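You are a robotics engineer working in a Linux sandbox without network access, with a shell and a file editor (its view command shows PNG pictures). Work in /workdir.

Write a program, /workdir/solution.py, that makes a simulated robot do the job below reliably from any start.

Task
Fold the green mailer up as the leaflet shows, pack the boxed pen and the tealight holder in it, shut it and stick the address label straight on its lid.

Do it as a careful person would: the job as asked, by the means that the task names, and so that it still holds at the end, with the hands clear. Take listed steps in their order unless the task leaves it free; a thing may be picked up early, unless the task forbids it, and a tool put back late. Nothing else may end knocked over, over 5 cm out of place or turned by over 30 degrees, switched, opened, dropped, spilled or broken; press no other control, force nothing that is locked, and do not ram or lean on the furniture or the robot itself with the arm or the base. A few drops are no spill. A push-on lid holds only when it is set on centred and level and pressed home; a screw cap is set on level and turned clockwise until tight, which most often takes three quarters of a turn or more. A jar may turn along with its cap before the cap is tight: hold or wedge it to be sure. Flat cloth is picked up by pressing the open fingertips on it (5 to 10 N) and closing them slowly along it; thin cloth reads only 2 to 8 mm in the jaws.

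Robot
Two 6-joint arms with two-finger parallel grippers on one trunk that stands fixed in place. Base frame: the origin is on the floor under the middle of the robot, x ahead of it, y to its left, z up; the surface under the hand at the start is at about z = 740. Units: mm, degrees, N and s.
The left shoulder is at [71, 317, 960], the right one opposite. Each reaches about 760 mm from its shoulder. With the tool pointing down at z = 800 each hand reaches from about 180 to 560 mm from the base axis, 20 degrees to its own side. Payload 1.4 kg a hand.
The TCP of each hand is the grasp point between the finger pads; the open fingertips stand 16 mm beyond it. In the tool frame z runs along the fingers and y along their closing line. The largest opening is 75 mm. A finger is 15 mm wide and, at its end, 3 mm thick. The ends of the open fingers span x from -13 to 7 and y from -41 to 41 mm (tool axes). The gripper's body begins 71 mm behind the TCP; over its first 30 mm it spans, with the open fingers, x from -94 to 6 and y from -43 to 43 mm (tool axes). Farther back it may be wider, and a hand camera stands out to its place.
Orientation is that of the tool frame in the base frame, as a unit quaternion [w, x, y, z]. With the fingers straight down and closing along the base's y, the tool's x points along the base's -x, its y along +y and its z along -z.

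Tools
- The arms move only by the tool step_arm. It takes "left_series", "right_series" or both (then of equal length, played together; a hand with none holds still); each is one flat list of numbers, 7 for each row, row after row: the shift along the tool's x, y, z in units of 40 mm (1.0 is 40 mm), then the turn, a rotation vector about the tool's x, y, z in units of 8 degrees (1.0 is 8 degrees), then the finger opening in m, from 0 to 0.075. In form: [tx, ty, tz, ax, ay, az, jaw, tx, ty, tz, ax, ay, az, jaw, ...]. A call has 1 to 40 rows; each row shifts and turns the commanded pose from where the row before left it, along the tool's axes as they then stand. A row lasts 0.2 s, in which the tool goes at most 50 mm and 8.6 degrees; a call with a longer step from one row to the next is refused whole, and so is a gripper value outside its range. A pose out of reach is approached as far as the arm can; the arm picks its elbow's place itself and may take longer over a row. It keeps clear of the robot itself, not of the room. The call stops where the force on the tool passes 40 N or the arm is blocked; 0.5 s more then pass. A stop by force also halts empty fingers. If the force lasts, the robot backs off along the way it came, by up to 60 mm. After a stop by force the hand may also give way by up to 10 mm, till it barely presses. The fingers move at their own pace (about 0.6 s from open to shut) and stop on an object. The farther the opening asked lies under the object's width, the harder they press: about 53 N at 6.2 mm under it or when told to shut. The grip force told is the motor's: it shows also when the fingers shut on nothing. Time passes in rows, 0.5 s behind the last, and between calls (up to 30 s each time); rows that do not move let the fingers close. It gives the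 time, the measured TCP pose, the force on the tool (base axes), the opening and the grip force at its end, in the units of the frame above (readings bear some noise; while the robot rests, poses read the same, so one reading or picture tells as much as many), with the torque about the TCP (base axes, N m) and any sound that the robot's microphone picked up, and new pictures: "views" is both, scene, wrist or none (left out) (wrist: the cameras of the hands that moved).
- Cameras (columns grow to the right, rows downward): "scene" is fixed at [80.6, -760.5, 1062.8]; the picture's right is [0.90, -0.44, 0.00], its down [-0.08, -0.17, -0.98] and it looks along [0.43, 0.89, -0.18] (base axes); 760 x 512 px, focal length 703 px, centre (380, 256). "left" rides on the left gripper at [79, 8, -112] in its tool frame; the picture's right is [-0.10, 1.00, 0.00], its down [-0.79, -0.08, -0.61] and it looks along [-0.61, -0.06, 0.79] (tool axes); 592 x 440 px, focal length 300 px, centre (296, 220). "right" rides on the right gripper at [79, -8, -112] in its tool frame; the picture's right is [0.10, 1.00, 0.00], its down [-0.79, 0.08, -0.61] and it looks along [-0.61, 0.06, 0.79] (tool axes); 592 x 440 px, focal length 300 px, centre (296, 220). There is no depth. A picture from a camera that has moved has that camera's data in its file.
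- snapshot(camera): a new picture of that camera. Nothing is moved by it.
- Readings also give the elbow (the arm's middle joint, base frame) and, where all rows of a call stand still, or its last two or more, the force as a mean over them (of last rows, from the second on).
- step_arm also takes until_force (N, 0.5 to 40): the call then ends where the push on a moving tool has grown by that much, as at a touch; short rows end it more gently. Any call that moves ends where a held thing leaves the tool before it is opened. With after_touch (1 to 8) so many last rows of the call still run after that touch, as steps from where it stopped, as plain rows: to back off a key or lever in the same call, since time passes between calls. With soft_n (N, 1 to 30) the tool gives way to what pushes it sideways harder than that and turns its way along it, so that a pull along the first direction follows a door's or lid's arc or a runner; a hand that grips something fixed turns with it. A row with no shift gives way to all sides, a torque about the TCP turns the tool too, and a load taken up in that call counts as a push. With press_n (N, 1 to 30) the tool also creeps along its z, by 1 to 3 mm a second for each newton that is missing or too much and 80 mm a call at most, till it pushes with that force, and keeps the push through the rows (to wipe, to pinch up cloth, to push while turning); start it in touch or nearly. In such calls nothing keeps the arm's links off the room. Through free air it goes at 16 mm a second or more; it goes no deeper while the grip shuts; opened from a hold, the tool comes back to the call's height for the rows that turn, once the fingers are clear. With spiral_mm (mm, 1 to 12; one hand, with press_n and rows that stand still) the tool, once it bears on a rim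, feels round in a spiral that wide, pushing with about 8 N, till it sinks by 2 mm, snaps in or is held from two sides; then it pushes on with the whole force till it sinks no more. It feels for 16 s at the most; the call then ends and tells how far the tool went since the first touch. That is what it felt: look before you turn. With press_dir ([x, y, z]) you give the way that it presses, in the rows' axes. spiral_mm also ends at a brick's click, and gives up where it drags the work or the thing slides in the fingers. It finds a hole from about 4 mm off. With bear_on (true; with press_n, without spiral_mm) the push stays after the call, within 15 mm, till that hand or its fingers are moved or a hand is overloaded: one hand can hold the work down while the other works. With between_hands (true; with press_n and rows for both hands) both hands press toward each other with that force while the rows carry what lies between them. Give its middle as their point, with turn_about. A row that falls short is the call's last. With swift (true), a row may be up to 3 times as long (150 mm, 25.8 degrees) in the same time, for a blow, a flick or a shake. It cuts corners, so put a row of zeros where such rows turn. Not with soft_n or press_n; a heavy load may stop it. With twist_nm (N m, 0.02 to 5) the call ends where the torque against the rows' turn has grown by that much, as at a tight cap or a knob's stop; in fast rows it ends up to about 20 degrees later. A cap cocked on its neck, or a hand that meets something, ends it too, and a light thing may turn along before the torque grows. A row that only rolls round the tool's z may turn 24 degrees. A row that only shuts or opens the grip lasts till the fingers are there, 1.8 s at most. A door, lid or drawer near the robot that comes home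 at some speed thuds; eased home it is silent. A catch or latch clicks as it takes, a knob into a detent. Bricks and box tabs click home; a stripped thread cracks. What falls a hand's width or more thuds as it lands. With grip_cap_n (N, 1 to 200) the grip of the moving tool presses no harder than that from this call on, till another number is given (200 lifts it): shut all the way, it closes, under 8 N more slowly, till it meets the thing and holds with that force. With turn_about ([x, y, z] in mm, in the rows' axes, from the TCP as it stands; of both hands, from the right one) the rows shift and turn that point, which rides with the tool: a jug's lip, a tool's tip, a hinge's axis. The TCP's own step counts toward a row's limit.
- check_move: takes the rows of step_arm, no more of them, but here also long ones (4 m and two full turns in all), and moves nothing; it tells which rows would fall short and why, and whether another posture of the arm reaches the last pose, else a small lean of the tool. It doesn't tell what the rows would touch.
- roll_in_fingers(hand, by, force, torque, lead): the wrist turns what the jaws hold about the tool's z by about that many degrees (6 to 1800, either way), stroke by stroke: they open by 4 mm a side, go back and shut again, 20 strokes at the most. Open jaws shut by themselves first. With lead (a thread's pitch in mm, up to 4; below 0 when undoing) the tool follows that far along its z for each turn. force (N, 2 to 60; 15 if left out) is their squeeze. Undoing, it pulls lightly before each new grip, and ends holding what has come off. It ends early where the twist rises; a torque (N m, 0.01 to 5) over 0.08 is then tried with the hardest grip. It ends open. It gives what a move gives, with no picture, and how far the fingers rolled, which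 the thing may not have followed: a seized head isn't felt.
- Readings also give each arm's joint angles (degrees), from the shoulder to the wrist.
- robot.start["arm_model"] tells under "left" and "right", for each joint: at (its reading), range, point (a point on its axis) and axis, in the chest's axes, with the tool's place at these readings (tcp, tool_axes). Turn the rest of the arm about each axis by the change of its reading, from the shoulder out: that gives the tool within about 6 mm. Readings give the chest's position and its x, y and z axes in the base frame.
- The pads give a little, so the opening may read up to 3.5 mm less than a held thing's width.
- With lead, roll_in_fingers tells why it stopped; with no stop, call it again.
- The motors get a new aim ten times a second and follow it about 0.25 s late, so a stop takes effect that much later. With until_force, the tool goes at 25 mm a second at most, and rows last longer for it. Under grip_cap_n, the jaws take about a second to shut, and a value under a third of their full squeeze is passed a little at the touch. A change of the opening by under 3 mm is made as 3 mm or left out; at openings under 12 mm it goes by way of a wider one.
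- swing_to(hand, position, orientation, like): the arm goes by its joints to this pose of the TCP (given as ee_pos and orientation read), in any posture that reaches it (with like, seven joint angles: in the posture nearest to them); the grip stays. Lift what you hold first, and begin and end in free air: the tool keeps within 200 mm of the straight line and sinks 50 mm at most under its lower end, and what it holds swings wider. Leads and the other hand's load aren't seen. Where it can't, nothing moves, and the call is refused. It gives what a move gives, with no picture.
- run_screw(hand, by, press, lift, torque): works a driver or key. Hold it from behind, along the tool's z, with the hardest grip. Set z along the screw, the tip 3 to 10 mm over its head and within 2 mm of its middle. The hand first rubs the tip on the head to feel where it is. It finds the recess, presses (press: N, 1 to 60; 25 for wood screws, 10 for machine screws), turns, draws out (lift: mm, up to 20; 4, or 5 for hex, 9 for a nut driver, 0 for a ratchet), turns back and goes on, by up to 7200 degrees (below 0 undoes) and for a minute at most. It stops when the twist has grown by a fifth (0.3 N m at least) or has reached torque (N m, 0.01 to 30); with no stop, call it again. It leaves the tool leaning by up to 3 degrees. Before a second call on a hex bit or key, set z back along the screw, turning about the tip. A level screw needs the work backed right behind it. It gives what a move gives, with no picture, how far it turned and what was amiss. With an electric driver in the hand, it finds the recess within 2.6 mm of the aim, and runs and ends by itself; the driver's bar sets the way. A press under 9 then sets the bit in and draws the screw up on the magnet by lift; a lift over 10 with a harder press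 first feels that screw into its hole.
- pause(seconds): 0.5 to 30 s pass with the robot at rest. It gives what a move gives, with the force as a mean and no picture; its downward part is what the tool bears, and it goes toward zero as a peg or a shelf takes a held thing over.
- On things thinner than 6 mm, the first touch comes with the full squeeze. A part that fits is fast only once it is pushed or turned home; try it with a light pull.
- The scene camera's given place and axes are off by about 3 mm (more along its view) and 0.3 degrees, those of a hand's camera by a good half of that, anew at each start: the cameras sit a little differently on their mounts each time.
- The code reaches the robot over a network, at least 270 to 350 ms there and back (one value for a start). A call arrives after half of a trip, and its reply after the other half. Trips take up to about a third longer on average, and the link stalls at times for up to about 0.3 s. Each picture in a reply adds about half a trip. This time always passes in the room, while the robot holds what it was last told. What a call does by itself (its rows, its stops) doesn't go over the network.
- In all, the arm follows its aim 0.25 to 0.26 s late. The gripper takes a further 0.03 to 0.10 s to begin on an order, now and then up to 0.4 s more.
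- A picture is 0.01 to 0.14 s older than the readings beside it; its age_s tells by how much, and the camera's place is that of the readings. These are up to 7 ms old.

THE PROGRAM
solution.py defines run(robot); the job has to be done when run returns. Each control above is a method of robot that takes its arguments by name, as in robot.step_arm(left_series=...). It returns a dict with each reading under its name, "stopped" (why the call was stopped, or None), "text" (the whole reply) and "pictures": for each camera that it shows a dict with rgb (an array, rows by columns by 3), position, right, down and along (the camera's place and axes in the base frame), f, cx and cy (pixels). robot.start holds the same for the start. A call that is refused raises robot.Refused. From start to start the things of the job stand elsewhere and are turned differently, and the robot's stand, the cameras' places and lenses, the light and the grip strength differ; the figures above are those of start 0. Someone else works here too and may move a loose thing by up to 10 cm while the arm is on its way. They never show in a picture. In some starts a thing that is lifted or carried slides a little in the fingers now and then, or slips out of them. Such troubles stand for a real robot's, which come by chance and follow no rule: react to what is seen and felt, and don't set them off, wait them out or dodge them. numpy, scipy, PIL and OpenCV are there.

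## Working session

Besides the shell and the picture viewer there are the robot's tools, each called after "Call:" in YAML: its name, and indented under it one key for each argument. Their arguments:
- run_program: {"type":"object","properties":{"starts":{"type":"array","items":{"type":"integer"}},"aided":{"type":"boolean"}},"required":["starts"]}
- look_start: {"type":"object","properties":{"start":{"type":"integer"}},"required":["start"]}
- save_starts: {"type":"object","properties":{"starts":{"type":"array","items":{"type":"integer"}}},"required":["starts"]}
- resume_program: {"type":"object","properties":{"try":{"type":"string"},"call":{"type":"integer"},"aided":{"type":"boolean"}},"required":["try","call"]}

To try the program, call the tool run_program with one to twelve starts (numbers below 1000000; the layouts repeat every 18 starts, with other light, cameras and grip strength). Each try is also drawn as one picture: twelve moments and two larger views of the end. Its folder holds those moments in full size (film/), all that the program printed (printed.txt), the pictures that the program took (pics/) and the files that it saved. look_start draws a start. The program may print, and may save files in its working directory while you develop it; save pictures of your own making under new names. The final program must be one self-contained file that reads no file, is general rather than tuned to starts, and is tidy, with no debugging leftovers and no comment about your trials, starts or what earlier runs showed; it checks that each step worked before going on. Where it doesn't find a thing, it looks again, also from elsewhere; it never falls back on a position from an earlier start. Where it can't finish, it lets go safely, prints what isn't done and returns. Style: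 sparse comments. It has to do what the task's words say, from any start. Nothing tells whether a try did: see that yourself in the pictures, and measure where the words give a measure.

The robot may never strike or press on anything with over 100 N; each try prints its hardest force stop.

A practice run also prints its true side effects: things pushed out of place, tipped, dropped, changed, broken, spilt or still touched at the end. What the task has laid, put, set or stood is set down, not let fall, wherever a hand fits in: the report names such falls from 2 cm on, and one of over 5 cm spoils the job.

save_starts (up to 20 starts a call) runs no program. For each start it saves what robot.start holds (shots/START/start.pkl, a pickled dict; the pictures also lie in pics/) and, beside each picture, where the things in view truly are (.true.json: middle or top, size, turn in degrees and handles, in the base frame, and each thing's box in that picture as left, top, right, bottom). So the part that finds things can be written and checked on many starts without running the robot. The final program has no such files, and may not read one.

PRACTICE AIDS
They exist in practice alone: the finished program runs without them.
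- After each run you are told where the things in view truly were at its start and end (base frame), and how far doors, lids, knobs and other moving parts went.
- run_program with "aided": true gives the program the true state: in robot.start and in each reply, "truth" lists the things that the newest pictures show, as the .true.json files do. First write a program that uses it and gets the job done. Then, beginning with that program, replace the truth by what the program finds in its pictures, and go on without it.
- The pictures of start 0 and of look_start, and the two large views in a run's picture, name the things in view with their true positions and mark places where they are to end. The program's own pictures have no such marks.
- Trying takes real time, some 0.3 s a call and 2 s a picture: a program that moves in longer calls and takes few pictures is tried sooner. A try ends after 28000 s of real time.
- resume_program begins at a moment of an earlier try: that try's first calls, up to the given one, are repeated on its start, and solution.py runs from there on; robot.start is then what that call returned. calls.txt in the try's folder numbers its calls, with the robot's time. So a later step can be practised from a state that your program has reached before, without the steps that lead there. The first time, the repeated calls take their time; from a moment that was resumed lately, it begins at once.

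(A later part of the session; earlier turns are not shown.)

```bash
cd /workdir && cat src/65_sides.py src/75_shut.py
```

```text
# ---------------------------------------------------------------- the side walls

# Angle of the outer wall, of the inner wall to it, lean of the tool outward and to the front, jaw, push outward and upward.
ROLL = [(0, 0, 36, 22, 8, 0, 0), (15, 8, 36, 24, 12, -.7, 1), (30, 15, 38, 28, 20, -1, 1), (45, 18, 40, 32, 30, -1.5, .5),
        (60, 22, 38, 36, 42, -2, 0), (75, 32, 33, 39, 58, -2, -.7), (86, 52, 28, 42, 72, -2.3, -2), (90, 78, 22, 42, 72, -3, -3.5),
        (90, 100, 18, 42, 66, -3.5, -5.5), (90, 120, 13, 42, 52, -3, -5.5), (90, 140, 8, 42, 39, -2, -4.5)]
OUTER_FACE = 99.6
LATCHED = {'outer': 89.7, 'top': 80, 'inner': 99, 'front_ear': 89.5, 'back_ear': 89.5}


def latched(*sides):
    return {'front': 88.5, 'back': 88.5, **{f'{side}_{name}': a for side in sides for name, a in LATCHED.items()}}


OPEN_BOX = latched('left', 'right')


def ear_way(wall, standing, rest):
    """A closed finger sweeps an ear round its upright crease: hover, way in, the stroke, way out."""
    ear, s = f'right_{wall}_ear', WALLS[wall]

    def at(a, gap=4.0, force=0.0, away=FREE):
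        F = folded(ear, **{wall: standing, ear: a})
        back, = ramp(a, [(0, 0), (90, -10), (160, -22)] if wall == 'back' else [(0, -12), (90, -3), (160, 16)])
        point = apply(F, (EAR_U + 42, s * (HALF_V + 19), -gap)) + away
        return touch(point, stance(-170, 36, back)), 0, F[:3, 2] * force

    stroke = [at(a, 4, 0.088 * np.clip(a - rest, 0, 0.4 * (a - min(rest, 0)) + 9))
              for a in (rest, *range(15, 151, 15), 158) if a >= rest]
    return at(rest, 16, 0, vec(25, 0, 60)), at(rest, 16), stroke, [at(120), at(95), at(70), at(60, 12, 0, vec(35, 0, 60))]


def nudge_way():
    """A closed finger pushes the front wall upright again."""
    def at(a, up=0.0, force=0.0):
        F = folded('front', front=a)
        return touch(apply(F, (70, -HALF_V - 56, -4)) + up * UP, stance(-170, 36, -16)), 0, F[:3, 2] * force

    return [at(66, 35), at(68), at(80), at(90, 0, 1.5), at(98, 0, 3), at(98, 0, 3), at(86), at(72), at(70, 35)]


def rolling(k, out=0.0, up=0.0):
    """The leading finger lies on the inner wall and rolls it over; the other one comes to back the outer wall."""
    outer, inner, lean, front, jaw, *push = ROLL[k]
    point = vec(HALF_U + out, 20, CARD / 2 + up)
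    for length, a in ((69.1, outer), (6.6, outer + inner / 2), (48, outer + inner), (-2.8, outer + inner + 90)):
        point += length * vec(cosd(a), 0, sind(a))
    return touch(point, ry(lean) @ stance(-90, 0, -front), 0, jaw / 2 + 1.5), jaw, (push[0], 0, push[1])


def clamping(gap, lean, jaw, up=0.0, deep=52.0):
    """The fingers astride the double wall, leaning inward so that only their tips press on it."""
    point = vec(OUTER_FACE, 20, 70) + deep * vec(sind(lean), 0, -cosd(lean)) - gap / 2 * vec(cosd(lean), 0, sind(lean))
    return touch(point, ry(-lean) @ stance(-90, 0, -42)), jaw, up * UP


def astride(down=0.0, jaw=0.0):
    return touch((95, -26, 45), stance(-90, 0, -32)), jaw, -down * UP


def take_side(hand):
    approach(hand, raised(astride(), 45, 35))
    hand.move([astride(0, 35)])
    hand.move([astride()] * 3, views='both')
    see(hand.rig, slid=4)
    hand.check_hold('side wall', 4)


def tilted(stop):
    return pose(UP * 15, ry(6)) @ stop[0], 0, FREE


def side_scenes(held, to_the_end, **folds):
    scenes = []
    for wall in WALLS:
        hover, _, stroke, _ = ear_way(wall, 86, -10)
        scenes.append(Scene([hover, stroke[0], stroke[5], stroke[-1]], [held], **folds))
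    return scenes + [Scene([rolling(0, 34, 25), rolling(0, 0, 18), rolling(3)], [tilted(held), held], **folds),
                     Scene([rolling(6), rolling(10)], [held], **folds),
                     Scene([clamping(12, 7, 12, -32), raised(clamping(9, 0, 9), 68, 30)], [held] * to_the_end, **folds)]


def push_ears(hand):
    rig = hand.rig
    for wall in WALLS:
        ear = f'{hand.side}_{wall}_ear'
        for _ in range(3):
            if rig.track.angle(ear) > 66:
                break
            approach(hand, ear_way(wall, rig.track.angle(wall), rig.track.angle(ear))[0])
            _, way_in, stroke, way_out = ear_way(wall, rig.track.angle(wall), rig.track.angle(ear))
            hand.move([way_in])
            hand.move(stroke)
            hand.move(way_out, 16, views='both')
            see(rig, {ear: 84, wall: 84}, 3)


def roll_side(hand, held, loose, upright):
    """The helper tilts the mailer so that a finger gets under the flap; held, loose and upright are its stops."""
    rig, helper = hand.rig, hand.other
    approach(hand, rolling(0, 34, 25))
    rig.holder = None
    helper.move([loose, tilted(loose)])
    hand.move([rolling(0, 34, 18), rolling(0, 0, 18)], 10)
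    helper.move([loose, held], views='both')
    rig.holder = helper.side
    see(rig, {f'{hand.side}_outer': 5}, 4)
    for rows in ((1, 2), (3, 4), (5, 6), (7, 8), (9, 10)):
        hand.move([rolling(k) for k in rows])
        if rows[-1] == 6:
            helper.move([upright])


def latch(hand):
    """Squeezes the foot of the double wall and presses on its top till the tabs drop into their slots."""
    rig = hand.rig
    rig.holder, clicks = None, rig.clicks
    for jaw, squeeze in ((0, 17), (12, 200), (0, 23), (0, 14)):
        with contextlib.suppress(Failed):
            hand.move([clamping(34, 3, 34, 0, 46), clamping(24, 7, 24, 2), clamping(16, 7, 16, 3)], 5)
            hand.move([clamping(14, 7, jaw, 3)] * 4, grip_cap_n=squeeze)
            for lean, down in ((7, 20), (5, 29), (2, 32)):
                if rig.clicks == clicks:
                    hand.move([clamping(12, lean, jaw, -down)] * 2)
        hand.move([clamping(12, 2, jaw, -8), clamping(12, 0, jaw), clamping(12, 0, 16)], views='both', grip_cap_n=200)
        if rig.clicks > clicks:
            rig.track.fix(latched(hand.side))
            see(rig, slid=3)
            return
        see(rig, slid=3)
    raise Failed(f'the tabs of the {hand.side} wall did not click home')


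def first_side(rig):
    folds, options = {'front': 86, 'back': 85}, []
    for side in SIDE:
        taking = Scene((), taking_wall(rig.track.angle('back')), 0, back=64, front=86)
        scenes = side_scenes(by_wall(85, 10), True, **folds) + on_the_way([by_wall(80)], True, **folds)
        scenes += [taking, Scene(nudge_way()[:5:2], [by_wall(85)], **folds),
                   Scene([astride(), raised(astride(), 45, 35)], **latched('right'))]
        options.append((*best_place(rig, side, scenes), side))
    _, place, side = min(options, key=lambda option: option[0])
    hand, helper = Hand(rig, side), Hand(rig, OTHER[side])
    rig.park(side)
    approach(helper, taking_wall(rig.track.angle('back'))[0])
    way = taking_wall(rig.track.angle('back'))
    helper.move(way[:2], 10)
    helper.move(way[2:] * 3)
    helper.check_hold('back wall')
    helper.move([by_wall(85, 10), by_wall(80)], 8, views='both')
    see(rig, {'back': 78, f'{helper.side}_back_ear': 0}, 5)
    carry(helper, place, 3)
    helper.move([by_wall(85, 10)], views='both')
    rig.holder = helper.side
    see(rig, {'back': 84}, 4)
    push_ears(hand)
    hand.travel(nudge_way()[0])
    hand.move(nudge_way()[1:], 8)
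    rig.track.expect('front', 87, 3)
    roll_side(hand, by_wall(82, 12), by_wall(80), by_wall(90, 12))
    latch(hand)
    rig.let_go(helper.side, 35, 55)
    rig.let_go(side, 30, up=68)


def second_side(rig):
    helper = Hand(rig, max(SIDE, key=lambda side: rig.track.angle(side + '_inner')))
    hand, folds = helper.other, latched('left')
    rig.park(hand.side)
    take_side(helper)
    scenes = side_scenes(astride(12), False, **folds) + on_the_way([astride(10), raised(astride(), 45, 30)], True, **folds)
    carry(helper, best_place(rig, hand.side, scenes)[1], 3)
    helper.move([astride(10)])
    rig.holder = helper.side
    push_ears(hand)
    roll_side(hand, astride(12), astride(), astride(12))
    rig.let_go(helper.side, 30, up=45)
    rig.park(helper.side)
    latch(hand)
    rig.let_go(hand.side, 30, up=68)


def relocate(rig, options):
    """Takes the open box to the best place for one of these (side, scenes); tells the side."""
    plans, stops = [], [astride(), raised(astride(), 45, 35)]
    for (side, scenes), carrier in itertools.product(options, SIDE):
        way = on_the_way(stops, carrier != side, **OPEN_BOX)
        plans.append((*best_place(rig, side, scenes + way + [Scene(way[0].work, way[0].helper, 0, **OPEN_BOX)]), side, carrier))
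    _, goal, side, carrier = min(plans, key=lambda plan: plan[0])
    if off_by(rig.track.place, goal) > 15:
        rig.park(OTHER[carrier])
        take_side(Hand(rig, carrier))
        carry(Hand(rig, carrier), goal, 3)
        rig.let_go(carrier, 30, up=45, views='both')
        see(rig, slid=6)
    return side
# ---------------------------------------------------------------- shutting the lid
# One hand, the keeper, folds its wing and then holds the lid by it; the other does its wing and the tuck flap.

AJAR = 48
# Distance from the lid's middle, depth before it, jaw opening, push inward and forward.
HEM = [[(131, 0, 0, 0, 1), (125, 24, 26, .7, 2.2), (110, 41, 47, 1.5, 1.8)],
       [(88, 45, 53, 2.5, .5), (65, 40, 48, 3, 0), (50, 32, 40, 2.5, -1)], [(48, 22, 28), (48, 8, 9), (48, 7, 0), (48, 7, 0)]]
BENDS = [[(15, 75, 1), (30, 75, 1), (45, 75, 1)], [(60, 75, 1), (75, 75, 1), (90, 75, 1)], [(105, 66, 1), (118, 52, .9)],
         [(120, 44, .5), (120, 42, 0), (120, 42, 0)]]


def at_wing(keeper, u, depth, jaw, inward=0.0, forward=0.0, down=0.0, lid=0.0):
    F = folded('lid', back=OPEN_BOX['back'], lid=lid)
    R = F[:3, :3] @ rx(-90) @ ry(58) @ rz(180 * keeper) @ rx(180)
    return touch(apply(F, (u, 201, depth - 1)), R, 0, (0.5 - keeper) * jaw), jaw, (-inward, -forward, -down)


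def behind_wing(keeper, angle=0.0):
    """The way to the back of a wing."""
    stop = at_wing(keeper, 132 + min(angle, 0) / 3, 50 * sind(min(angle, 0)) - 18, 0)
    return [(shifted(stop[0], vec(40, 4, 25)), 0, FREE), stop]


def off_wing(keeper, to, lid=0.0):
    return [at_wing(keeper, *row, lid=lid) for row in ((48, 16, 22), (48, 16, 22), (80, 20, 28), (to, 20, 28))]


def at_tuck(tuck, jaw, share=0.0, gap=1.0):
    """One finger is on the tuck flap, the other comes down on the lid."""
    F = folded('tuck', back=OPEN_BOX['back'], lid=AJAR, tuck=tuck)
    T = touch(apply(F, (25, 284.5, -gap)), stance(0, 22, 30 - AJAR), 0, jaw / 2)
    return T, jaw, F[:3, 2] * min(10 * tuck, 4 * tuck + 230) / 42 * share


def lowered(lid):
    return turn_about(vec(0, HALF_V, HEIGHT), (lid - AJAR, 0, 0)) @ at_tuck(120, 42)[0], 42, -4 * UP


def on_lid(lid, over=0.0, down=0.0):
    return touch(apply(folded('lid', back=OPEN_BOX['back'], lid=lid), (0, 220, -over)), stance(0, 25, -10)), 0, -down * UP


def shut_scenes():
    def hemming(keeper):
        return behind_wing(keeper) + [at_wing(keeper, *rows[-1]) for rows in HEM]

    return [Scene(hemming(True), [at_wing(False, 170, 15, 30), at_wing(False, 50, 2, 3)], **OPEN_BOX),
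            Scene([at_wing(True, 48, 7, 8)], hemming(False), **OPEN_BOX),
            Scene(off_wing(True, 150, AJAR)[::3], [at_tuck(0, 75, 0, 25), at_tuck(90, 75), at_tuck(120, 42)], lid=AJAR, **OPEN_BOX),
            Scene((), [lowered(70), on_lid(70, 25), on_lid(90)], lid=70, **OPEN_BOX)]


def hem(hand, keeper):
    """Folds a wing flat on the lid, so that it stays square to it afterwards."""
    rig, wing = hand.rig, hand.side + '_wing'
    for _ in range(3):
        hand.travel(behind_wing(keeper, rig.track.angle(wing))[0], views='both')
        see(rig, {wing: -10}, span=35)
        hand.move(behind_wing(keeper, rig.track.angle(wing)), 8)
        for rows in HEM:
            hand.move([at_wing(keeper, *row) for row in rows], 8)
        if rig.gap(hand.side) > 4.5:
            return rig.track.expect(wing, 172, 2)
        hand.move(off_wing(keeper, 175), views='both')
        see(rig, {wing: 30}, 8, span=60)
    raise Failed(f'the {hand.side} wing could not be folded')


def close_lid(rig):
    keeper = Hand(rig, relocate(rig, [(side, shut_scenes()) for side in SIDE]))
    tucker = keeper.other
    rig.park(keeper.side)
    approach(tucker, at_wing(False, 170, 15, 30))
    lid = rig.track.angle('back') + rig.track.angle('lid') - OPEN_BOX['back']
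    tucker.move([at_wing(False, u, 15, 30, lid=lid) for u in (170, 50)])
    tucker.move([at_wing(False, 50, 2, 0, lid=lid)] * 3 + [at_wing(False, 50, 2, 0)])
    tucker.check_hold('lid')
    rig.holder = tucker.side
    hem(keeper, True)
    rig.holder = None
    tucker.move(off_wing(False, 175), views='both')
    rig.holder = keeper.side
    see(rig, {'lid': 0}, 4)
    hem(tucker, False)
    rig.holder = None
    tucker.move(off_wing(False, 150), views='both')
    see(rig, {tucker.side + '_wing': 92}, 4)
    keeper.move([at_wing(True, 48, 7, 0, down=9, lid=lid) for lid in (0, 16, 32, AJAR)], 8, views='both')
    see(rig, {'lid': AJAR}, 5)
    held = rig.aim(keeper.side)
    approach(tucker, at_tuck(0, 75, 0, 25))
    tucker.move([at_tuck(0, 75, 0, 4)])
    for rows in BENDS:
        way = [at_tuck(*row) for row in rows]
        backing = [(held, 0, rig.track.M[:3, :3] @ vec(0, -push[1], -9)) for _, _, push in way]
        rig.play({tucker.side: tucker.steps(way, 8), keeper.side: rig.line(keeper.side, backing)})
    keeper.move(off_wing(True, 150, AJAR))
    rig.track.expect(keeper.side + '_wing', 103, 3)
    for lids in ((54, 60), (66, 70)):
        tucker.move([lowered(lid) for lid in lids], 6)
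    tucker.move([(lowered(70)[0], 60, FREE), (lowered(70)[0], 62, FREE), backed(lowered(70), 50, 62)], views='both')
    see(rig, {'lid': 68, 'tuck': 103}, 8, (keeper.side,))
    rig.park(keeper.side)
    lid = rig.track.angle('lid')
    if lid < 48 or rig.track.angle('tuck') < 85:
        raise Failed('the tuck flap did not go in')
    approach(tucker, on_lid(lid, 25))
    tucker.move([on_lid(lid, 3), on_lid(80, 0, 8), on_lid(86, 0, 12)], 6)
    tucker.move([on_lid(92, 0, 20)] * 2)
    tucker.move([on_lid(90), on_lid(90, 60)], views='both')
    see(rig, {'lid': 91.5, 'tuck': 88}, 10, (keeper.side,))
    if rig.track.angle('lid') < 84:
        raise Failed('the lid did not stay shut')
```

```bash
cd /workdir && cat src/70_pack.py src/80_label.py src/20_card.py
```

```text
# ---------------------------------------------------------------- packing

# Width, jaw opening to take it and to leave it, where it is set down along v, and its outline as balls.
GOODS = {PEN: (40, 68, 50, 14, grid([-58, 0, 58], [0], [-4], [22])), TEALIGHT: (56, 75, 68, -22, grid([0], [0], [-4], [29]))}


def over_box(thing, R, z, jaw=0.0, push=FREE, ahead=0.0):
    return touch((0, GOODS[thing][3] + ahead, z), R), jaw, push


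def shove_way():
    return [(touch((0, v, z), stance(0, 20, back)), 0, FREE)
            for v, z, back in ((10, 45, -13), (-22, 42, -8), (-22, 12, -8), (16, 12, -15), (16, 12, -15), (7, 12, -15), (2, 112, -13))]


def pack_scenes():
    return [Scene([over_box(thing, R, z) for z in (8, 107)], **OPEN_BOX)
            for thing, R in ((PEN, stance(0, 20, -13)), (TEALIGHT, stance(-90, 0, -22)))]


def plan_grasp(rig, thing, place, foot):
    """The pose in which the left hand takes a thing, and its stance in the box."""
    if thing is PEN:
        pairs = [(rz(place[2] + turn) @ mirrored('left', pose(R=stance(camera, out, back)))[:3, :3], stance(camera, out, -13),
                  abs(back) + abs(out - 20) / 2)
                 for turn in (0, 180) for camera in (0, 180) for out in (-10, 5, 20, 32) for back in (-24, -12, 0, 12, 24)]
    else:
        pairs = [(rz(turn) @ stance(-90, 0, back), stance(-90, 0, back), abs(back + 22) / 2)
                 for turn in range(0, 360, 15) for back in (-12, -22, -34)]

    def merit(pair):
        taking, leaving, oddness = pair
        T = np.array([touch((*place[:2], DESK + foot + z), taking) for z in (4, 70)]
                     + [rig.track.M @ mirrored('left', over_box(thing, leaving, z)[0]) for z in (8, 107)])
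        balls = joined(arm_parts('left', T, 60)[2:-1])
        room = min(rig.desk.distance(balls).min(), card_distance(rig.track.frames(), balls).min())
        return -want(14, 5, solve_arm('left', T)[1].min()) - want(6, 5, room) - oddness / 30

    taking, leaving, _ = max(pairs, key=merit)
    return touch((*place[:2], DESK + foot + 4), taking), leaving


def footing(rig, place):
    """How high a thing at this place stands over the desk."""
    if (np.abs(apply(inv(lying(rig.places[TRAY])), (*place[:2], DESK))[:2]) < (85, 100)).all():
        return TRAY_TOP
    return CARD if in_box(rig, place) else 0.0


def in_box(rig, place):
    return (np.abs(apply(inv(rig.track.M), (*place[:2], DESK))[:2]) < (90, 56)).all()


def spot(rig, thing, views, reach):
    """Looks for a thing round its last place; tells whether it is seen."""
    place = rig.places[thing]
    for reach in (reach, 15):
        place, found = thing.locate(views, rig.desk.wood, level(footing(rig, place) + thing.height), place, reach)
    if found:
        rig.places[thing] = place
    return found


def seek(rig, thing):
    """Looks all over the left arm's part of the desk."""
    views = []
    for x, y, lean, spin in OVERVIEWS:
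        rig.travel('left', natural('left', vec(x, y, 1010), lean, spin), 75, views='both')
        views += rig.views()
        if spot(rig, thing, views, 500):
            return
    raise Failed(f'the {thing.name} was not found')


def take(rig, thing):
    """Picks a thing up with the left hand; gives the stance in which to set it down."""
    width, wide, _, _, outline = GOODS[thing]
    for _ in range(6):
        planned = rig.places[thing]
        first, R = plan_grasp(rig, thing, planned, footing(rig, planned))

        def over(height):
            x, y, turn = rig.places[thing] - planned * UP
            return lying((x, y, (turn + 90) % 180 - 90), DESK + height) @ inv(lying(planned * vec(1, 1, 0))) @ first

        rig.travel('left', over(70), wide, views='wrist')
        if not spot(rig, thing, rig.views(), 130):
            seek(rig, thing)
            continue
        if np.linalg.norm((rig.places[thing] - planned)[:2]) > 15:
            continue
        before = rig.places[thing]
        rig.move('left', [(over(26), wide, FREE)], views='wrist')
        if spot(rig, thing, rig.views(), 130) and np.linalg.norm((rig.places[thing] - before)[:2]) < 7:
            rig.settle('left')
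            rig.move('left', [(over(0), wide, FREE)], 6)
            rig.grip('left', 0, 6, grip_cap_n=22)
            if abs(rig.gap('left') - width) < 6:
                rig.move('left', [(over(110), 0, FREE)], 20, watch=True)
                rig.arms['left'].load = [moved(inv(over(0)) @ lying(rig.places[thing], first[2, 3]), outline)]
                return R
            rig.grip('left', wide, grip_cap_n=200)
        rig.let_go('left', wide, up=45)
    raise Failed(f'the {thing.name} could not be picked up')


def pack(rig, thing):
    hand, arm = Hand(rig, 'left'), rig.arms['left']
    width, _, loose, _, _ = GOODS[thing]
    rig.park('right')
    R = take(rig, thing)
    hand.check_hold(thing.name, width - 6)
    approach(hand, over_box(thing, R, 107), pace=0.6, watch=True)
    hand.move([over_box(thing, R, 34)], watch=True)
    rig.settle('left')
    hand.check_hold(thing.name, width - 6)
    for ahead in (0, -5, 5):
        hand.move([over_box(thing, R, z, 0, -down * UP, ahead) for z, down in ((30, 0), (10, 0), (8, 3))], 5)
        if apply(rig.tool('left'), TIP)[2] < DESK + 13:
            break
    arm.load, arm.push = [], FREE
    rig.grip('left', loose, grip_cap_n=200)
    if thing is PEN:
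        hand.move([over_box(thing, R, 45, loose, FREE, ahead)])
        hand.move(shove_way()[:3])
        hand.move(shove_way()[3:], 8, views='both')
    else:
        hand.move([over_box(thing, R, 112, loose, FREE, ahead)], views='both')
    see(rig, slid=3)
    rig.places[thing] = rig.track.place.copy()
    if not spot(rig, thing, [view for view in rig.views() if view.name == 'left'], 60):
        raise Failed(f'the {thing.name} is not in the box')
# ---------------------------------------------------------------- the label
# Label frame: u to the right of its text, v to the top. A grasp is (u, v) of the fingertips and their heading from v.

SHUT_BOX = {**OPEN_BOX, 'lid': 91.5, 'tuck': 88, 'left_wing': 95, 'right_wing': 95}
LABEL_SPOT = pose((19, 0, 69.5))
LOOKOUT = touch((-45, 80, 185), stance(77, 17, 4)), 0, FREE
LAYING, DROOP = 32, 8


def heading(angle):
    return vec(sind(angle), cosd(angle), 0)


def slanting(angle, slope):
    z, x = heading(angle) * cosd(slope) - UP * sind(slope), heading(angle + 90)
    return np.c_[x, np.cross(z, x), z]


def laying(grasp, z, ahead=0.5, jaw=0.0):
    """The label's far corner touches first and stays, while the hand sinks."""
    tips, way = vec(*grasp[:2], 0), heading(grasp[2])
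    length = vec(32, 43, 0) @ np.abs(way) - tips @ way
    ahead += length - np.sqrt(length ** 2 - min(z, length * sind(LAYING + DROOP)) ** 2)
    return LABEL_SPOT @ touch(tips + z * UP + ahead * way, slanting(grasp[2], LAYING), 0, 0), jaw, FREE


def dabbing(u, v, z, down=0.0):
    """A stop of the left hand over a point of the label."""
    return touch(apply(LABEL_SPOT, (u, v, z)) * vec(-1, 1, 1), stance(45, 10, 10)), 0, -down * UP


def dab(u, v, force=6.0):
    return [dabbing(u, v, 12), dabbing(u, v, 3), dabbing(u, v, 1, force / 2), dabbing(u, v, 1, force)]


def at_feeder(rig, slant, ahead, z, jaw=34):
    """The fingers round the label's free corner; the lower one keeps off the feeder."""
    point = vec(-13, *ramp(slant[0], [(60, -30), (75, -34), (90, -43), (105, -50)]), 2) + ahead * heading(slant[0]) + z * UP
    return lying(rig.places[LABEL], DESK + FEEDER_TOP) @ touch(point, slanting(*slant)), jaw, FREE


def plan_label(rig):
    """The heading and slope at which the right hand best takes the label, and the grasp that should come of it."""
    def merit(slant):
        T = np.array([at_feeder(rig, slant, *at)[0] for at in ((-30, 35), (-27, 0), (0, 0), (10, 90))])
        room = rig.desk.distance(joined(arm_parts('right', T, 34)[2:-1])).min()
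        return -want(12, 5, solve_arm('right', T)[1].min()) - want(12, 5, room) - np.abs(slant - (75, 45)) @ (1 / 30, 1 / 10)

    slant = max(grid(np.arange(60, 106, 7.5), [40, 45, 50]), key=merit)
    tips = apply(inv(lying(rig.places[LABEL])) @ at_feeder(rig, slant, -5, 0)[0], TIP)
    return slant, vec(*tips[:2], slant[0] - 6)


def turn_box(rig):
    grasp = plan_label(rig)[1]
    scenes = [Scene([laying(grasp, 75), laying(grasp, 8)], [LOOKOUT], **SHUT_BOX),
              Scene([laying(grasp, 8), laying(grasp, 7, -40)], [dabbing(15, 28, 1), dabbing(12, 8, 1)], **SHUT_BOX),
              Scene((), [dabbing(-24, -35, 1), dabbing(24, -35, 1)], **SHUT_BOX)]
    goal = best_place(rig, 'right', scenes + on_the_way(**SHUT_BOX))[1]
    rig.park(*SIDE)
    drag(rig, goal, grid([-75, -40, 0, 40, 75], [-40, 0, 40]), 69.5)
    rig.park('left')


def take_label(rig):
    """Pinches the label's free corner and peels it off the feeder; gives the grasp."""
    for _ in range(4):
        before, (slant, grasp) = rig.places[LABEL], plan_label(rig)
        rig.travel('right', at_feeder(rig, slant, -30, 35)[0], 34, views='both')
        place, found = LABEL.locate(rig.views(), rig.desk.wood, level(FEEDER_TOP), before, 130)
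        if not found:
            raise Failed('the label was not found on its feeder')
        place[2] = before[2] + (place[2] - before[2] + 90) % 180 - 90
        rig.places[LABEL] = place
        if np.linalg.norm(place - before) < 12:
            break
    rig.move('right', [at_feeder(rig, slant, -27, 0)])
    rig.settle('right')
    rig.move('right', [at_feeder(rig, slant, 0, 0)], 5)
    rig.grip('right', 0)
    rig.move('right', [at_feeder(rig, slant, *at, 0) for at in ((2, 12), (8, 35), (10, 90))], 5)
    return grasp


def in_hand(rig, grasp):
    """Measures how the label lies between the fingers."""
    T = rig.tool('right') @ pose(TIP)
    across, ahead = T[:3, 0], cosd(DROOP) * T[:3, 2] - sind(DROOP) * T[:3, 1] * np.sign(T[2, 1])
    plane = pose(T[:3, 3], np.c_[across, ahead, np.cross(across, ahead)])
    place, found = LABEL.locate([view for view in rig.snap('left') if view.name == 'left'], rig.desk.wood, plane,
                                rz(grasp[2]) @ -vec(*grasp[:2], 0), 25, 0.6)
    if not found:
        raise Failed('the label is not in the hand')
    angle = grasp[2] + (place[2] - grasp[2] + 90) % 180 - 90
    return vec(*(rz(-angle) @ -vec(*place[:2], 0))[:2], angle)


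def stick_label(rig):
    right, left = Hand(rig, 'right'), Hand(rig, 'left')
    grasp = take_label(rig)
    rig.arms['right'].load = [grid([-25, 25], [0], [40, 70], [20])]
    right.travel(laying(grasp, 75), pace=0.6)
    approach(left, LOOKOUT)
    for _ in range(2):
        right.move([laying(grasp, 65)])
        rig.settle('right')
        grasp = in_hand(rig, grasp)
    rig.arms['right'].load = []
    right.move([laying(grasp, 60)])
    rig.settle('right')
    right.move([laying(grasp, z) for z in (50, 45, 38, 32, 26, 20, 14, 8)], 5)
    left.travel(dabbing(15, 28, 35))
    left.move(dab(15, 28) + dab(15, 28)[:1] + dab(12, 8))
    lifted = [(shifted(laying(grasp, 7, ahead)[0], UP * 5), 14, FREE) for ahead in (0.5, 0.5, 0.5, -8, -16, -28, -40)]
    right.move(lifted, 4)
    left.move(dab(12, 8)[::-1] + [LOOKOUT], 20)
    rig.park('right')
    left.travel(dabbing(23, 35, 30))
    for v in (35, 12, -12, -35):
        left.move([stop for u in (23, 0, -23) for stop in dab(u, v) + dab(u, v)[:1]], 10)
    left.move([dabbing(0, 0, 120)], 25, views='both')
    see(rig)
# ---------------------------------------------------------------- the blank
# Mailer frame: u to the right, v to the lid, z up from the desk, origin in the middle of the base.

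CARD = 2.6
OUT = {'right': 1, 'left': -1}
OTHER = {'right': 'left', 'left': 'right'}
HALF_U, HALF_V, HEIGHT = 98.3, 59.0, 69.0
EAR_U, WING_U, LID = 94.8, 87.0, 114.5


class Panel:
    """A convex piece of card; the outline's last side is the crease to its parent."""

    def __init__(self, name, parent, outline, cut):
        self.name, self.parent = name, parent
        self.corners = np.c_[np.array(outline, float), np.full(len(outline), CARD / 2)]
        self.middle = self.corners.mean(0)
        sides = np.roll(self.corners, -1, 0) - self.corners
        normals = np.cross(sides, UP) / np.linalg.norm(sides, axis=1)[:, None]
        self.normals = normals * np.sign(((self.corners - self.middle) * normals).sum(1))[:, None]
        self.offsets = (self.normals * self.corners).sum(1)
        self.pivot, self.axis = self.corners[0], np.cross(UP, self.normals[-1])
        rim = []
        for k, side in enumerate(sides):
            length = np.linalg.norm(side)
            count = max(1, int(length / 5))
            rim += [np.r_[self.corners[k] + side * t, self.normals[k], cut[k] == 'c']
                    for t in (np.arange(count) + 0.5) / count if length > 8 and cut[k] != '-']
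        self.rim = np.array(rim)

    def outside(self, P):
        return (P @ self.normals.T - self.offsets).max(-1)


def make_panels():
    def both(half):
        return half + [(-u, v) for u, v in half[::-1]]

    # Sides are c: cut, f: fold, -: of no use to the eye.
    panels = [Panel('base', None, both([(HALF_U, -HALF_V), (HALF_U, HALF_V)]), 'ffff'),
              Panel('front', 'base', both([(EAR_U, -HALF_V), (EAR_U, -128.3), (12, -128.3)]), 'fc-cff'),
              Panel('back', 'base', both([(EAR_U, HALF_V), (EAR_U, 128)]), 'ffff'),
              Panel('lid', 'back', both([(WING_U, 128), (WING_U, 242.5)]), 'ffff'),
              Panel('tuck', 'lid', both([(82, 242.5), (82, 286), (79.4, 296), (72, 303.2), (62, 305.8)]), 'cccccccccf')]
    ear = [(EAR_U, 64), (149.7, 64), (149.7, 111), (124.6, 124.7), (EAR_U, 126)]
    wing = [(WING_U, 130), (92, 131), (110, 138), (131, 157), (146.5, 180), (146.5, 216), (WING_U, 236.7)]
    for side, s in OUT.items():
        def strip(near, near_v, far, far_v):
            return [(s * near, -near_v), (s * far, -far_v), (s * far, far_v), (s * near, near_v)]

        panels += [Panel(side + '_front_ear', 'front', [(s * u, -v) for u, v in ear], 'ccccf'),
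                   Panel(side + '_back_ear', 'back', [(s * u, v) for u, v in ear], 'ccccf'),
                   Panel(side + '_outer', 'base', strip(HALF_U, 60.6, 167.4, 60.6), 'cfcf'),
                   Panel(side + '_top', side + '_outer', strip(167.4, 56.6, 174, 56.6), '-f-f'),
                   Panel(side + '_inner', side + '_top', strip(174, 56.4, 241.3, 53.4), 'cccf'),
                   Panel(side + '_wing', 'lid', [(s * u, v) for u, v in wing], '-cccccf')]
    return panels


PANELS = make_panels()
INDEX = {p.name: k for k, p in enumerate(PANELS)}
FOLDS = [p.name for p in PANELS[1:]]
RIM = np.vstack([p.rim for p in PANELS])
RIM_PANEL = np.concatenate([np.full(len(p.rim), k) for k, p in enumerate(PANELS)])
CARRIES = np.eye(len(PANELS))
for _k, _panel in enumerate(PANELS[1:], 1):
    CARRIES[_k] += CARRIES[INDEX[_panel.parent]]


def panel_frames(M, angles):
    frames = [M]
    for panel, angle in zip(PANELS[1:], angles):
        frames.append(frames[INDEX[panel.parent]] @ turn_about(panel.pivot, panel.axis * angle))
    return frames


def shaped(**folds):
    return panel_frames(np.eye(4), [folds.get(name, 0.0) for name in FOLDS])


def folded(panel, **folds):
    """Takes a panel of the flat blank to where these folds bring it."""
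    return shaped(**folds)[INDEX[panel]]


def card_distance(frames, balls):
    """Distance of each ball from the nearest panel."""
    rows = []
    for panel, T in zip(PANELS, frames):
        P = apply(inv(T), balls[..., :3])
        rows.append(np.hypot(np.maximum(panel.outside(P), 0), P[..., 2] - CARD / 2))
    return np.min(rows, 0) - CARD / 2 - balls[..., 3]


def on_panels(frames, P, panel):
    F = np.array(frames)[panel]
    return np.einsum('nij,nj->ni', F[:, :3, :3], P) + F[:, :3, 3]


def card_hit(frames, eye, P):
    """For rays from the eye through the points P: how far along (1 is at P) they first meet card."""
    first = np.full(len(P), np.inf)
    for panel, T in zip(PANELS, frames):
        e, Q = apply(inv(T), eye), apply(inv(T), P)
        face = CARD if e[2] > CARD / 2 else 0.0
        t = (face - e[2]) / np.where(np.abs(Q[:, 2] - e[2]) < 1e-6, 1e-6, Q[:, 2] - e[2])
        hit = (t > 0) & (panel.outside(e + (Q - e) * t[:, None]) < 0)
        first[hit] = np.minimum(first[hit], t[hit])
    return first
```

```bash
cd /workdir && sed -n 75,301p src/30_sight.py; cat src/34_desk.py
```

```text
    """The camera's pose in the tool frame, from the outline of the open fingers."""
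    P, along = [], []
    for sign in (1, -1):
        line = (FINGER_OUTLINE + vec(0, jaw / 2, 0)) * vec(1, sign, 1)
        for a, b in zip(line[:-1], line[1:]):
            count = int(max(3, np.linalg.norm(b - a) / 2.5))
            P += [a + (b - a) * t for t in (np.arange(count) + 0.5) / count]
            along += [unit(b - a) * sign] * count
    P, along, light, x = np.array(P), np.array(along), view.rgb.mean(-1), np.zeros(6)

    def placed(x):
        return mount @ pose(x[:3], rot(x[3:]))

    for reach in (10, 4, 2, 2):
        px, n = across(view, P, along, placed(x))
        t = np.arange(-reach - 1.5, reach + 1.6, 0.5)
        profile = sample(light, px[:, None] + t[:, None] * n[:, None])
        rise = profile[:, 4:] - profile[:, :-4]
        shift, ok = nearest_peak(rise, t[2:-2], rise > 12)
        seen = px + shift[:, None] * n
        x = least_squares(lambda x: np.r_[2 * ((view.pixel(P, placed(x)) - seen) * n).sum(1)[ok], x[:3] / 1.5,
                                          x[3:] / 0.2], x, loss='soft_l1').x
    return placed(x)


# ---------------------------------------------------------------- tracking the mailer

ERRORS = {'left': slice(0, 24), 'right': slice(24, 48), 'scene': slice(48, 54)}
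PLACE, ANGLES = slice(54, 57), slice(57, 73)


class Outline:
    """The edges of the card that a view should show: steps from green to anything else, and cut edges on green."""

    def __init__(self, view, frames):
        F, eye = np.array(frames)[RIM_PANEL], view.T[:3, 3]
        P = on_panels(frames, RIM[:, :3], RIM_PANEL)
        out, face = np.einsum('nij,nj->ni', F[:, :3, :3], RIM[:, 3:6]), F[:, :3, 2]
        face = face * np.sign(((eye - P) * face).sum(1))[:, None]
        keep = sample(view.screened, view.pixel(P)) > 0.99
        P, out, face, cut, panel = P[keep], out[keep], face[keep], RIM[keep, 6] > 0, RIM_PANEL[keep]
        edge, along = P + face * CARD / 2, np.cross(out, face)
        px, n = across(view, edge, along)
        n *= np.sign(((view.pixel(edge + out) - px) * n).sum(1))[:, None]
        width = ((view.pixel(edge - face * CARD) - px) * n).sum(1)
        far = np.linalg.norm(edge - eye, axis=1)
        seen = (1 - card_hit(frames, eye, edge)) * far < 2

        def green_at(offset):
            return np.isfinite(card_hit(frames, eye, eye + view.ray(px + offset[:, None] * n)))

        inner, outer = green_at(np.full(len(px), -3.0)), green_at(np.maximum(width, 0) + 3)
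        step = seen & inner & ~outer & ~green_at(np.full(len(px), 1.5))
        line = seen & inner & outer & cut & (width > 1.0)
        keep = step | line
        self.P, self.n, self.line = np.where(line[:, None], P, edge)[keep], n[keep], line[keep]
        self.width, self.panel, self.scale = width[keep], panel[keep], view.f / far[keep]
        self.view, self.frames, self.px = view, frames, view.pixel(self.P)

    def slopes(self):
        """How far the edges move in the picture with the camera's pose; and with the mailer's place, folds and tilt."""
        T, rad = self.view.T, np.pi / 180
        Q = apply(inv(T), self.P)
        g = np.c_[self.n, -(self.n * Q[:, :2]).sum(1) / Q[:, 2]] * self.view.f / Q[:, 2:]
        w = g @ T[:3, :3].T
        turn = np.cross(self.P - self.frames[0][:3, 3], w) * rad
        folds = [np.cross(self.P - apply(F, panel.pivot), w) @ (F[:3, :3] @ panel.axis)
                 for F, panel in zip(self.frames[1:], PANELS[1:])]
        folds = np.transpose(folds) * CARRIES[self.panel, 1:] * rad
        return np.c_[-g, np.cross(g, Q) * rad], np.c_[w[:, :2], turn[:, 2], folds, w[:, 2], turn[:, :2]]

    def measure(self, reach):
        """How many pixels from its place each edge is seen, and whether it is seen."""
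        view, most = self.view, np.ceil(np.max(reach, initial=2))
        t = np.arange(-most - 4.5, most + 4.6, 0.5)
        px = self.px[:, None] + t[:, None] * self.n[:, None]
        green, excess, clear = (sample(image, px) for image in (view.green, view.excess, view.screened))

        def at(profile, steps):
            return profile[:, 8 + steps:len(t) - 8 + steps]

        near = (np.abs(t[8:-8]) <= np.reshape(reach, (-1, 1))) & (at(clear, -6) > 0.99) & (at(clear, 6) > 0.99)
        fall = at(excess, -2) - at(excess, 2)
        step = nearest_peak(fall, t[8:-8], near & (at(green, -6) > 0.08) & (at(green, 5) < 0.04) & (fall > 5))
        wide = (self.width > 4)[:, None]
        rims = np.where(wide, np.minimum(at(excess, -8), at(excess, 8)), np.minimum(at(excess, -6), at(excess, 6)))
        dip = rims - (at(excess, -1) + at(excess, 1)) / 2
        line = nearest_peak(dip, t[8:-8], near & (rims > 9) & (dip > 0.45 * rims))
        return np.where(self.line, line[0], step[0]), np.where(self.line, line[1], step[1])


def merit(found, line):
    return np.where(found, 1.0, np.where(line, -0.3, -0.7)).sum()


class Tracker:
    """Kalman filter over the errors of both arms and of the scene camera, the mailer's place and its folds."""

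    def __init__(self):
        self.x = np.zeros(73)
        self.P = np.diag(np.r_[ERROR_SPREAD, ERROR_SPREAD, 3, 3, 6, 0.3, 0.3, 0.3, 100, 100, 30, np.full(16, 0.3)] ** 2)
        self.mount, self.cameras, self.base, self.share, self.score = {}, [], np.eye(4), 0.0, 0.0
        self.fixed = np.zeros(len(FOLDS), bool)

    @property
    def place(self):
        return self.x[PLACE]

    @property
    def M(self):
        return lying(self.place)

    @property
    def folds(self):
        return dict(zip(FOLDS, self.x[ANGLES]))

    def error(self, side):
        return self.x[ERRORS[side]]

    def angle(self, name):
        return self.x[ANGLES][FOLDS.index(name)]

    def frames(self):
        return panel_frames(self.M, self.x[ANGLES])

    def expect(self, name, angle, doubt):
        k = ANGLES.start + FOLDS.index(name)
        self.P[k, :] = self.P[:, k] = 0
        self.x[k], self.P[k, k] = angle, doubt ** 2

    def fix(self, folds):
        for name, angle in folds.items():
            self.expect(name, angle, 0.8)
        self.fixed |= np.isin(FOLDS, list(folds))

    def loosen(self, shift, turn, folds=0.0):
        self.P[54:, 54:] += np.diag(np.r_[shift, shift, turn, np.where(self.fixed, 0.1, 1) * folds] ** 2)

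    def camera(self, view, x=None):
        e = (self.x if x is None else x)[ERRORS[view.name]]
        if view.name == 'scene':
            return view.given @ pose(e[:3], rot(e[3:]))
        return true_pose(view.name, view.joints, e) @ self.mount[view.name]

    def linearised(self, views):
        """The poses of the cameras; how the mailer's state and they change with the filter's, and their own spread."""
        cameras, H = [self.camera(view) for view in views], np.zeros((22 + 6 * len(views), 73))
        H[:19, 54:], spread = np.eye(19), [np.full(19, 0.02), vec(0.8, 0.5, 0.5)]
        for rows, view, T in zip(H[22:].reshape(-1, 6, 73), views, cameras):
            for k in range(73)[ERRORS[view.name]]:
                D = inv(T) @ self.camera(view, self.x + 0.01 * np.eye(73)[k])
                rows[:, k] = np.r_[D[:3, 3], rotvec(D[:3, :3])] / 0.01
            spread.append(np.repeat([0.5, 0.12], 3) * (0.2 if view.name == 'scene' else 1.0))
        return cameras, H, np.concatenate(spread)

    def after(self, views):
        """The filter as it is with these pictures taken in; share and score tell how well they agree with it."""
        cameras, H, spread = self.linearised(views)
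        S = H @ self.P @ H.T + np.diag(spread ** 2)
        prior, y, new = np.linalg.inv(S), np.zeros(len(S)), copy.deepcopy(self)
        for most in (44, 28, 18, 10, 6, 3, 2, 2):
            new.base = pose((0, 0, y[19])) @ lying(self.place + y[:3])
            new.base[:3, :3] = rot((*y[20:22], 0)) @ new.base[:3, :3]
            frames, rows = panel_frames(new.base, self.x[ANGLES] + y[3:19]), []
            for k, (view, T, dT) in enumerate(zip(views, cameras, y[22:].reshape(-1, 6))):
                view.T = T @ pose(dT[:3], rot(dT[3:]))
                edges = Outline(view, frames)
                J = np.zeros((len(edges.P), len(y)))
                J[:, 22 + 6 * k:28 + 6 * k], J[:, :22] = edges.slopes()
                reach = np.clip(3 * np.sqrt((J @ S * J).sum(1)), 2, np.maximum(2, most * np.minimum(edges.scale / 2, 1)))
                rows.append((J, *edges.measure(reach), reach, edges.scale, edges.line))
            J, miss, found, reach, scale, line = (np.concatenate(column) for column in zip(*rows))
            step, noise = np.zeros(len(y)), 0.5 + scale * np.where(line, 1.5, 1.0)
            for _ in range(4):
                weight = found / (1 + ((miss - J @ step) / (0.3 + reach / 3)) ** 2) / noise ** 2
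                A = prior + (J.T * weight) @ J
                step = np.linalg.solve(A, J.T @ (weight * miss) - prior @ y)
            y += step
        good = found & (np.abs(miss - J @ step) < 0.8 + 0.6 * scale)
        new.score = merit(good, line) - y @ prior @ y / 2
        new.share, new.cameras = (good & ~line).sum() / ((~line).sum() + 10), [view.T for view in views]
        if new.share > 0.35:
            gain = self.P @ H.T @ prior
            new.x += gain @ y
            new.P -= gain @ (S - np.linalg.inv(A)) @ gain.T
            new.P = (new.P + new.P.T) / 2
        return new

    def scan(self, views, name, angles):
        """Of these angles for a fold, the one that the pictures bear out best."""
        def score(angle):
            frames, total = panel_frames(self.base, np.where(np.array(FOLDS) == name, angle, self.x[ANGLES])), 0.0
            for view, T in zip(views, self.cameras):
                view.T = T
                edges = Outline(view, frames)
                total += merit(edges.measure(1.5 + edges.scale * (1 + 3 * CARRIES[edges.panel, INDEX[name]]))[1], edges.line)
            return total

        return max(angles, key=score)

    def searched(self, views, shift, turn):
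        """The filter with the mailer, folded as it is believed to be, sought far round its last place."""
        frames = panel_frames(np.eye(4), self.x[ANGLES])
        inner, outer = (on_panels(frames, RIM[:, :3] + d * RIM[:, 3:6], RIM_PANEL) for d in (-9, 12))
        place, tests = self.place.copy(), []
        for view in views:
            view.T = self.camera(view)
            card, wood = (view.green > 0.08) & (view.yellow > 0.03), (view.green < -0.05) & (view.yellow > 0.09)
            free = np.isinf(card_hit(frames, apply(inv(self.M), view.T[:3, 3]), outer))
            tests.append((view, cv2.GaussianBlur((np.float32(card) - 0.7 * wood) * view.clear, (0, 0), 1.5),
                          np.vstack([inner[::5], outer[free][::3]]),
                          np.r_[np.ones(len(inner[::5])), -np.ones(len(outer[free][::3]))]))
        for reach, step, swing, notch in ((shift, 12, turn, 5), (12, 3, 6, 1.5)):
            offsets = np.c_[grid(*[np.arange(-reach, reach + 1, step)] * 2)]
            offsets, best = np.c_[offsets, np.zeros(len(offsets))], (-np.inf, place)
            for yaw in np.arange(-swing, swing + 0.1, notch):
                M = lying(place + vec(0, 0, yaw))
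                score = sum(sample(image, view.pixel(apply(M, P) + offsets[:, None])) @ sign
                            for view, image, P, sign in tests)
                if score.max() > best[0]:
                    best = score.max(), place + offsets[score.argmax()] + vec(0, 0, yaw)
            place = best[1]
        new = copy.deepcopy(self)
        new.P[PLACE, :] = new.P[:, PLACE] = 0
        new.x[PLACE] = place
        new.loosen(12, 4)
        return new
# ---------------------------------------------------------------- the room on the desk

CELL = 6.0
CORNER, CELLS = vec(120, -750, DESK), (130, 250, 50)
PLINTH = pose((41, 0, 826)), vec(131, 520, 46)


def tint(rgb):
    r, g, b = np.moveaxis(np.log(rgb + 6), -1, 0)
    return np.stack([r - g, g - b, g], -1)


def wood_tints(views, M):
    """For each camera, the colour of the desk round the flat blank."""
    ring = RIM[:, :3] + 12 * RIM[:, 3:6]
    ring = apply(M, ring[card_distance(shaped(), np.c_[ring, np.zeros(len(ring))]) > 8])
    found = {}
    for view in views:
        px = view.pixel(ring)
        found.setdefault(view.name, []).append(tint(sample(view.rgb, px))[sample(view.clear, px) > 0.99])
    return {name: np.median(np.vstack(rows), 0) for name, rows in found.items()}


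def block_distance(block, P):
    T, half = block
    return np.linalg.norm(np.maximum(np.abs(apply(inv(T), P)) - half, 0), axis=-1)


class Desk:
    """Whatever is not seen as bare wood stands in the way, as high as no picture sees wood past it."""

    def __init__(self, views, M):
        self.wood = wood_tints(views, M)
        floor = self.cells()[..., 0, :].reshape(-1, 3)
        masks = [self.bare(view, M) for view in views]
        wood = sum(sample(mask[0], view.pixel(floor)) > 0.9 for view, mask in zip(views, masks)).reshape(CELLS[:2]) > 0
        along = wood[:, 40:-40].mean(1)
        self.edge = CORNER[0] + CELL * np.argmax(along > 0.4 * along[:50].max())
        taken, self.solid = floor[:, 0] > max(self.edge + 15, 190), np.zeros(CELLS, bool)
        for level in range(CELLS[2]):
            for view, mask in zip(views, masks):
                P = floor[taken] + UP * CELL * level
                ray = view.T[:3, 3] - P
                flat = ray[:, 2] < (0.2 if level else 0.45) * np.linalg.norm(ray, axis=1)
                taken[taken] = flat | (sample(mask[1], view.pixel(P)) < 0.9)
            if not level:
                taken = ndimage.binary_opening(taken.reshape(CELLS[:2]), np.ones((3, 3))).ravel()
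            self.solid[..., level] = taken.reshape(CELLS[:2])
        self.tall = self.solid[..., -1].copy()
        # What is tall in the middle is the leaflet, which leans back.
        for level in range(CELLS[2]):
            behind = np.pad(self.tall, ((int(0.45 * level), 0), (0, 0)))[:CELLS[0]]
            self.solid[:, 50:-50, level] &= (behind | ~self.tall)[:, 50:-50]
        self.furnish([])

    @staticmethod
    def cells():
        return (CORNER + CELL * grid(*[np.arange(count) for count in CELLS])).reshape(CELLS + (3,))

    def bare(self, view, M):
        off = tint(view.rgb) - self.wood[view.name]
        wood = (np.abs(off[..., 0]) < 0.09) & (np.abs(off[..., 1]) < 0.16) & (np.abs(off[..., 2] + 0.1) < 0.7)
        card = np.zeros(wood.shape, np.uint8)
        for panel in PANELS:
            px = view.pixel(apply(M, panel.corners))
            if px.min() > -1e4:
                cv2.fillConvexPoly(card, np.int32(px), 1)
        card = cv2.dilate(card, np.ones((9, 9))) & (view.green > -0.03)
        return [cv2.morphologyEx(mask * view.clear, cv2.MORPH_OPEN, np.ones((5, 5))) for mask in (wood, wood | (card > 0))]

    def furnish(self, blocks):
        """Puts blocks of known size in the place of the low heaps that stand there."""
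        cells = self.cells()
        for block in blocks:
            near = block_distance(block, cells[..., 0, :] + UP * (block[0][2, 3] - DESK)) < 60
            self.solid[near & ~self.tall] = False
        gaps = [block_distance(block, cells) for block in blocks + [PLINTH]]
        self.field = np.float32(np.min(gaps + [ndimage.distance_transform_edt(~self.solid, CELL) - CELL], 0))

    def distance(self, balls):
        cell = np.rint((balls[..., :3] - CORNER) / CELL).astype(int)
        inside = np.clip(cell, 0, np.subtract(CELLS, 1))
        above = CELL * np.maximum(cell[..., 2] - inside[..., 2], 0)
        return self.field[inside[..., 0], inside[..., 1], inside[..., 2]] + above - balls[..., 3]
```

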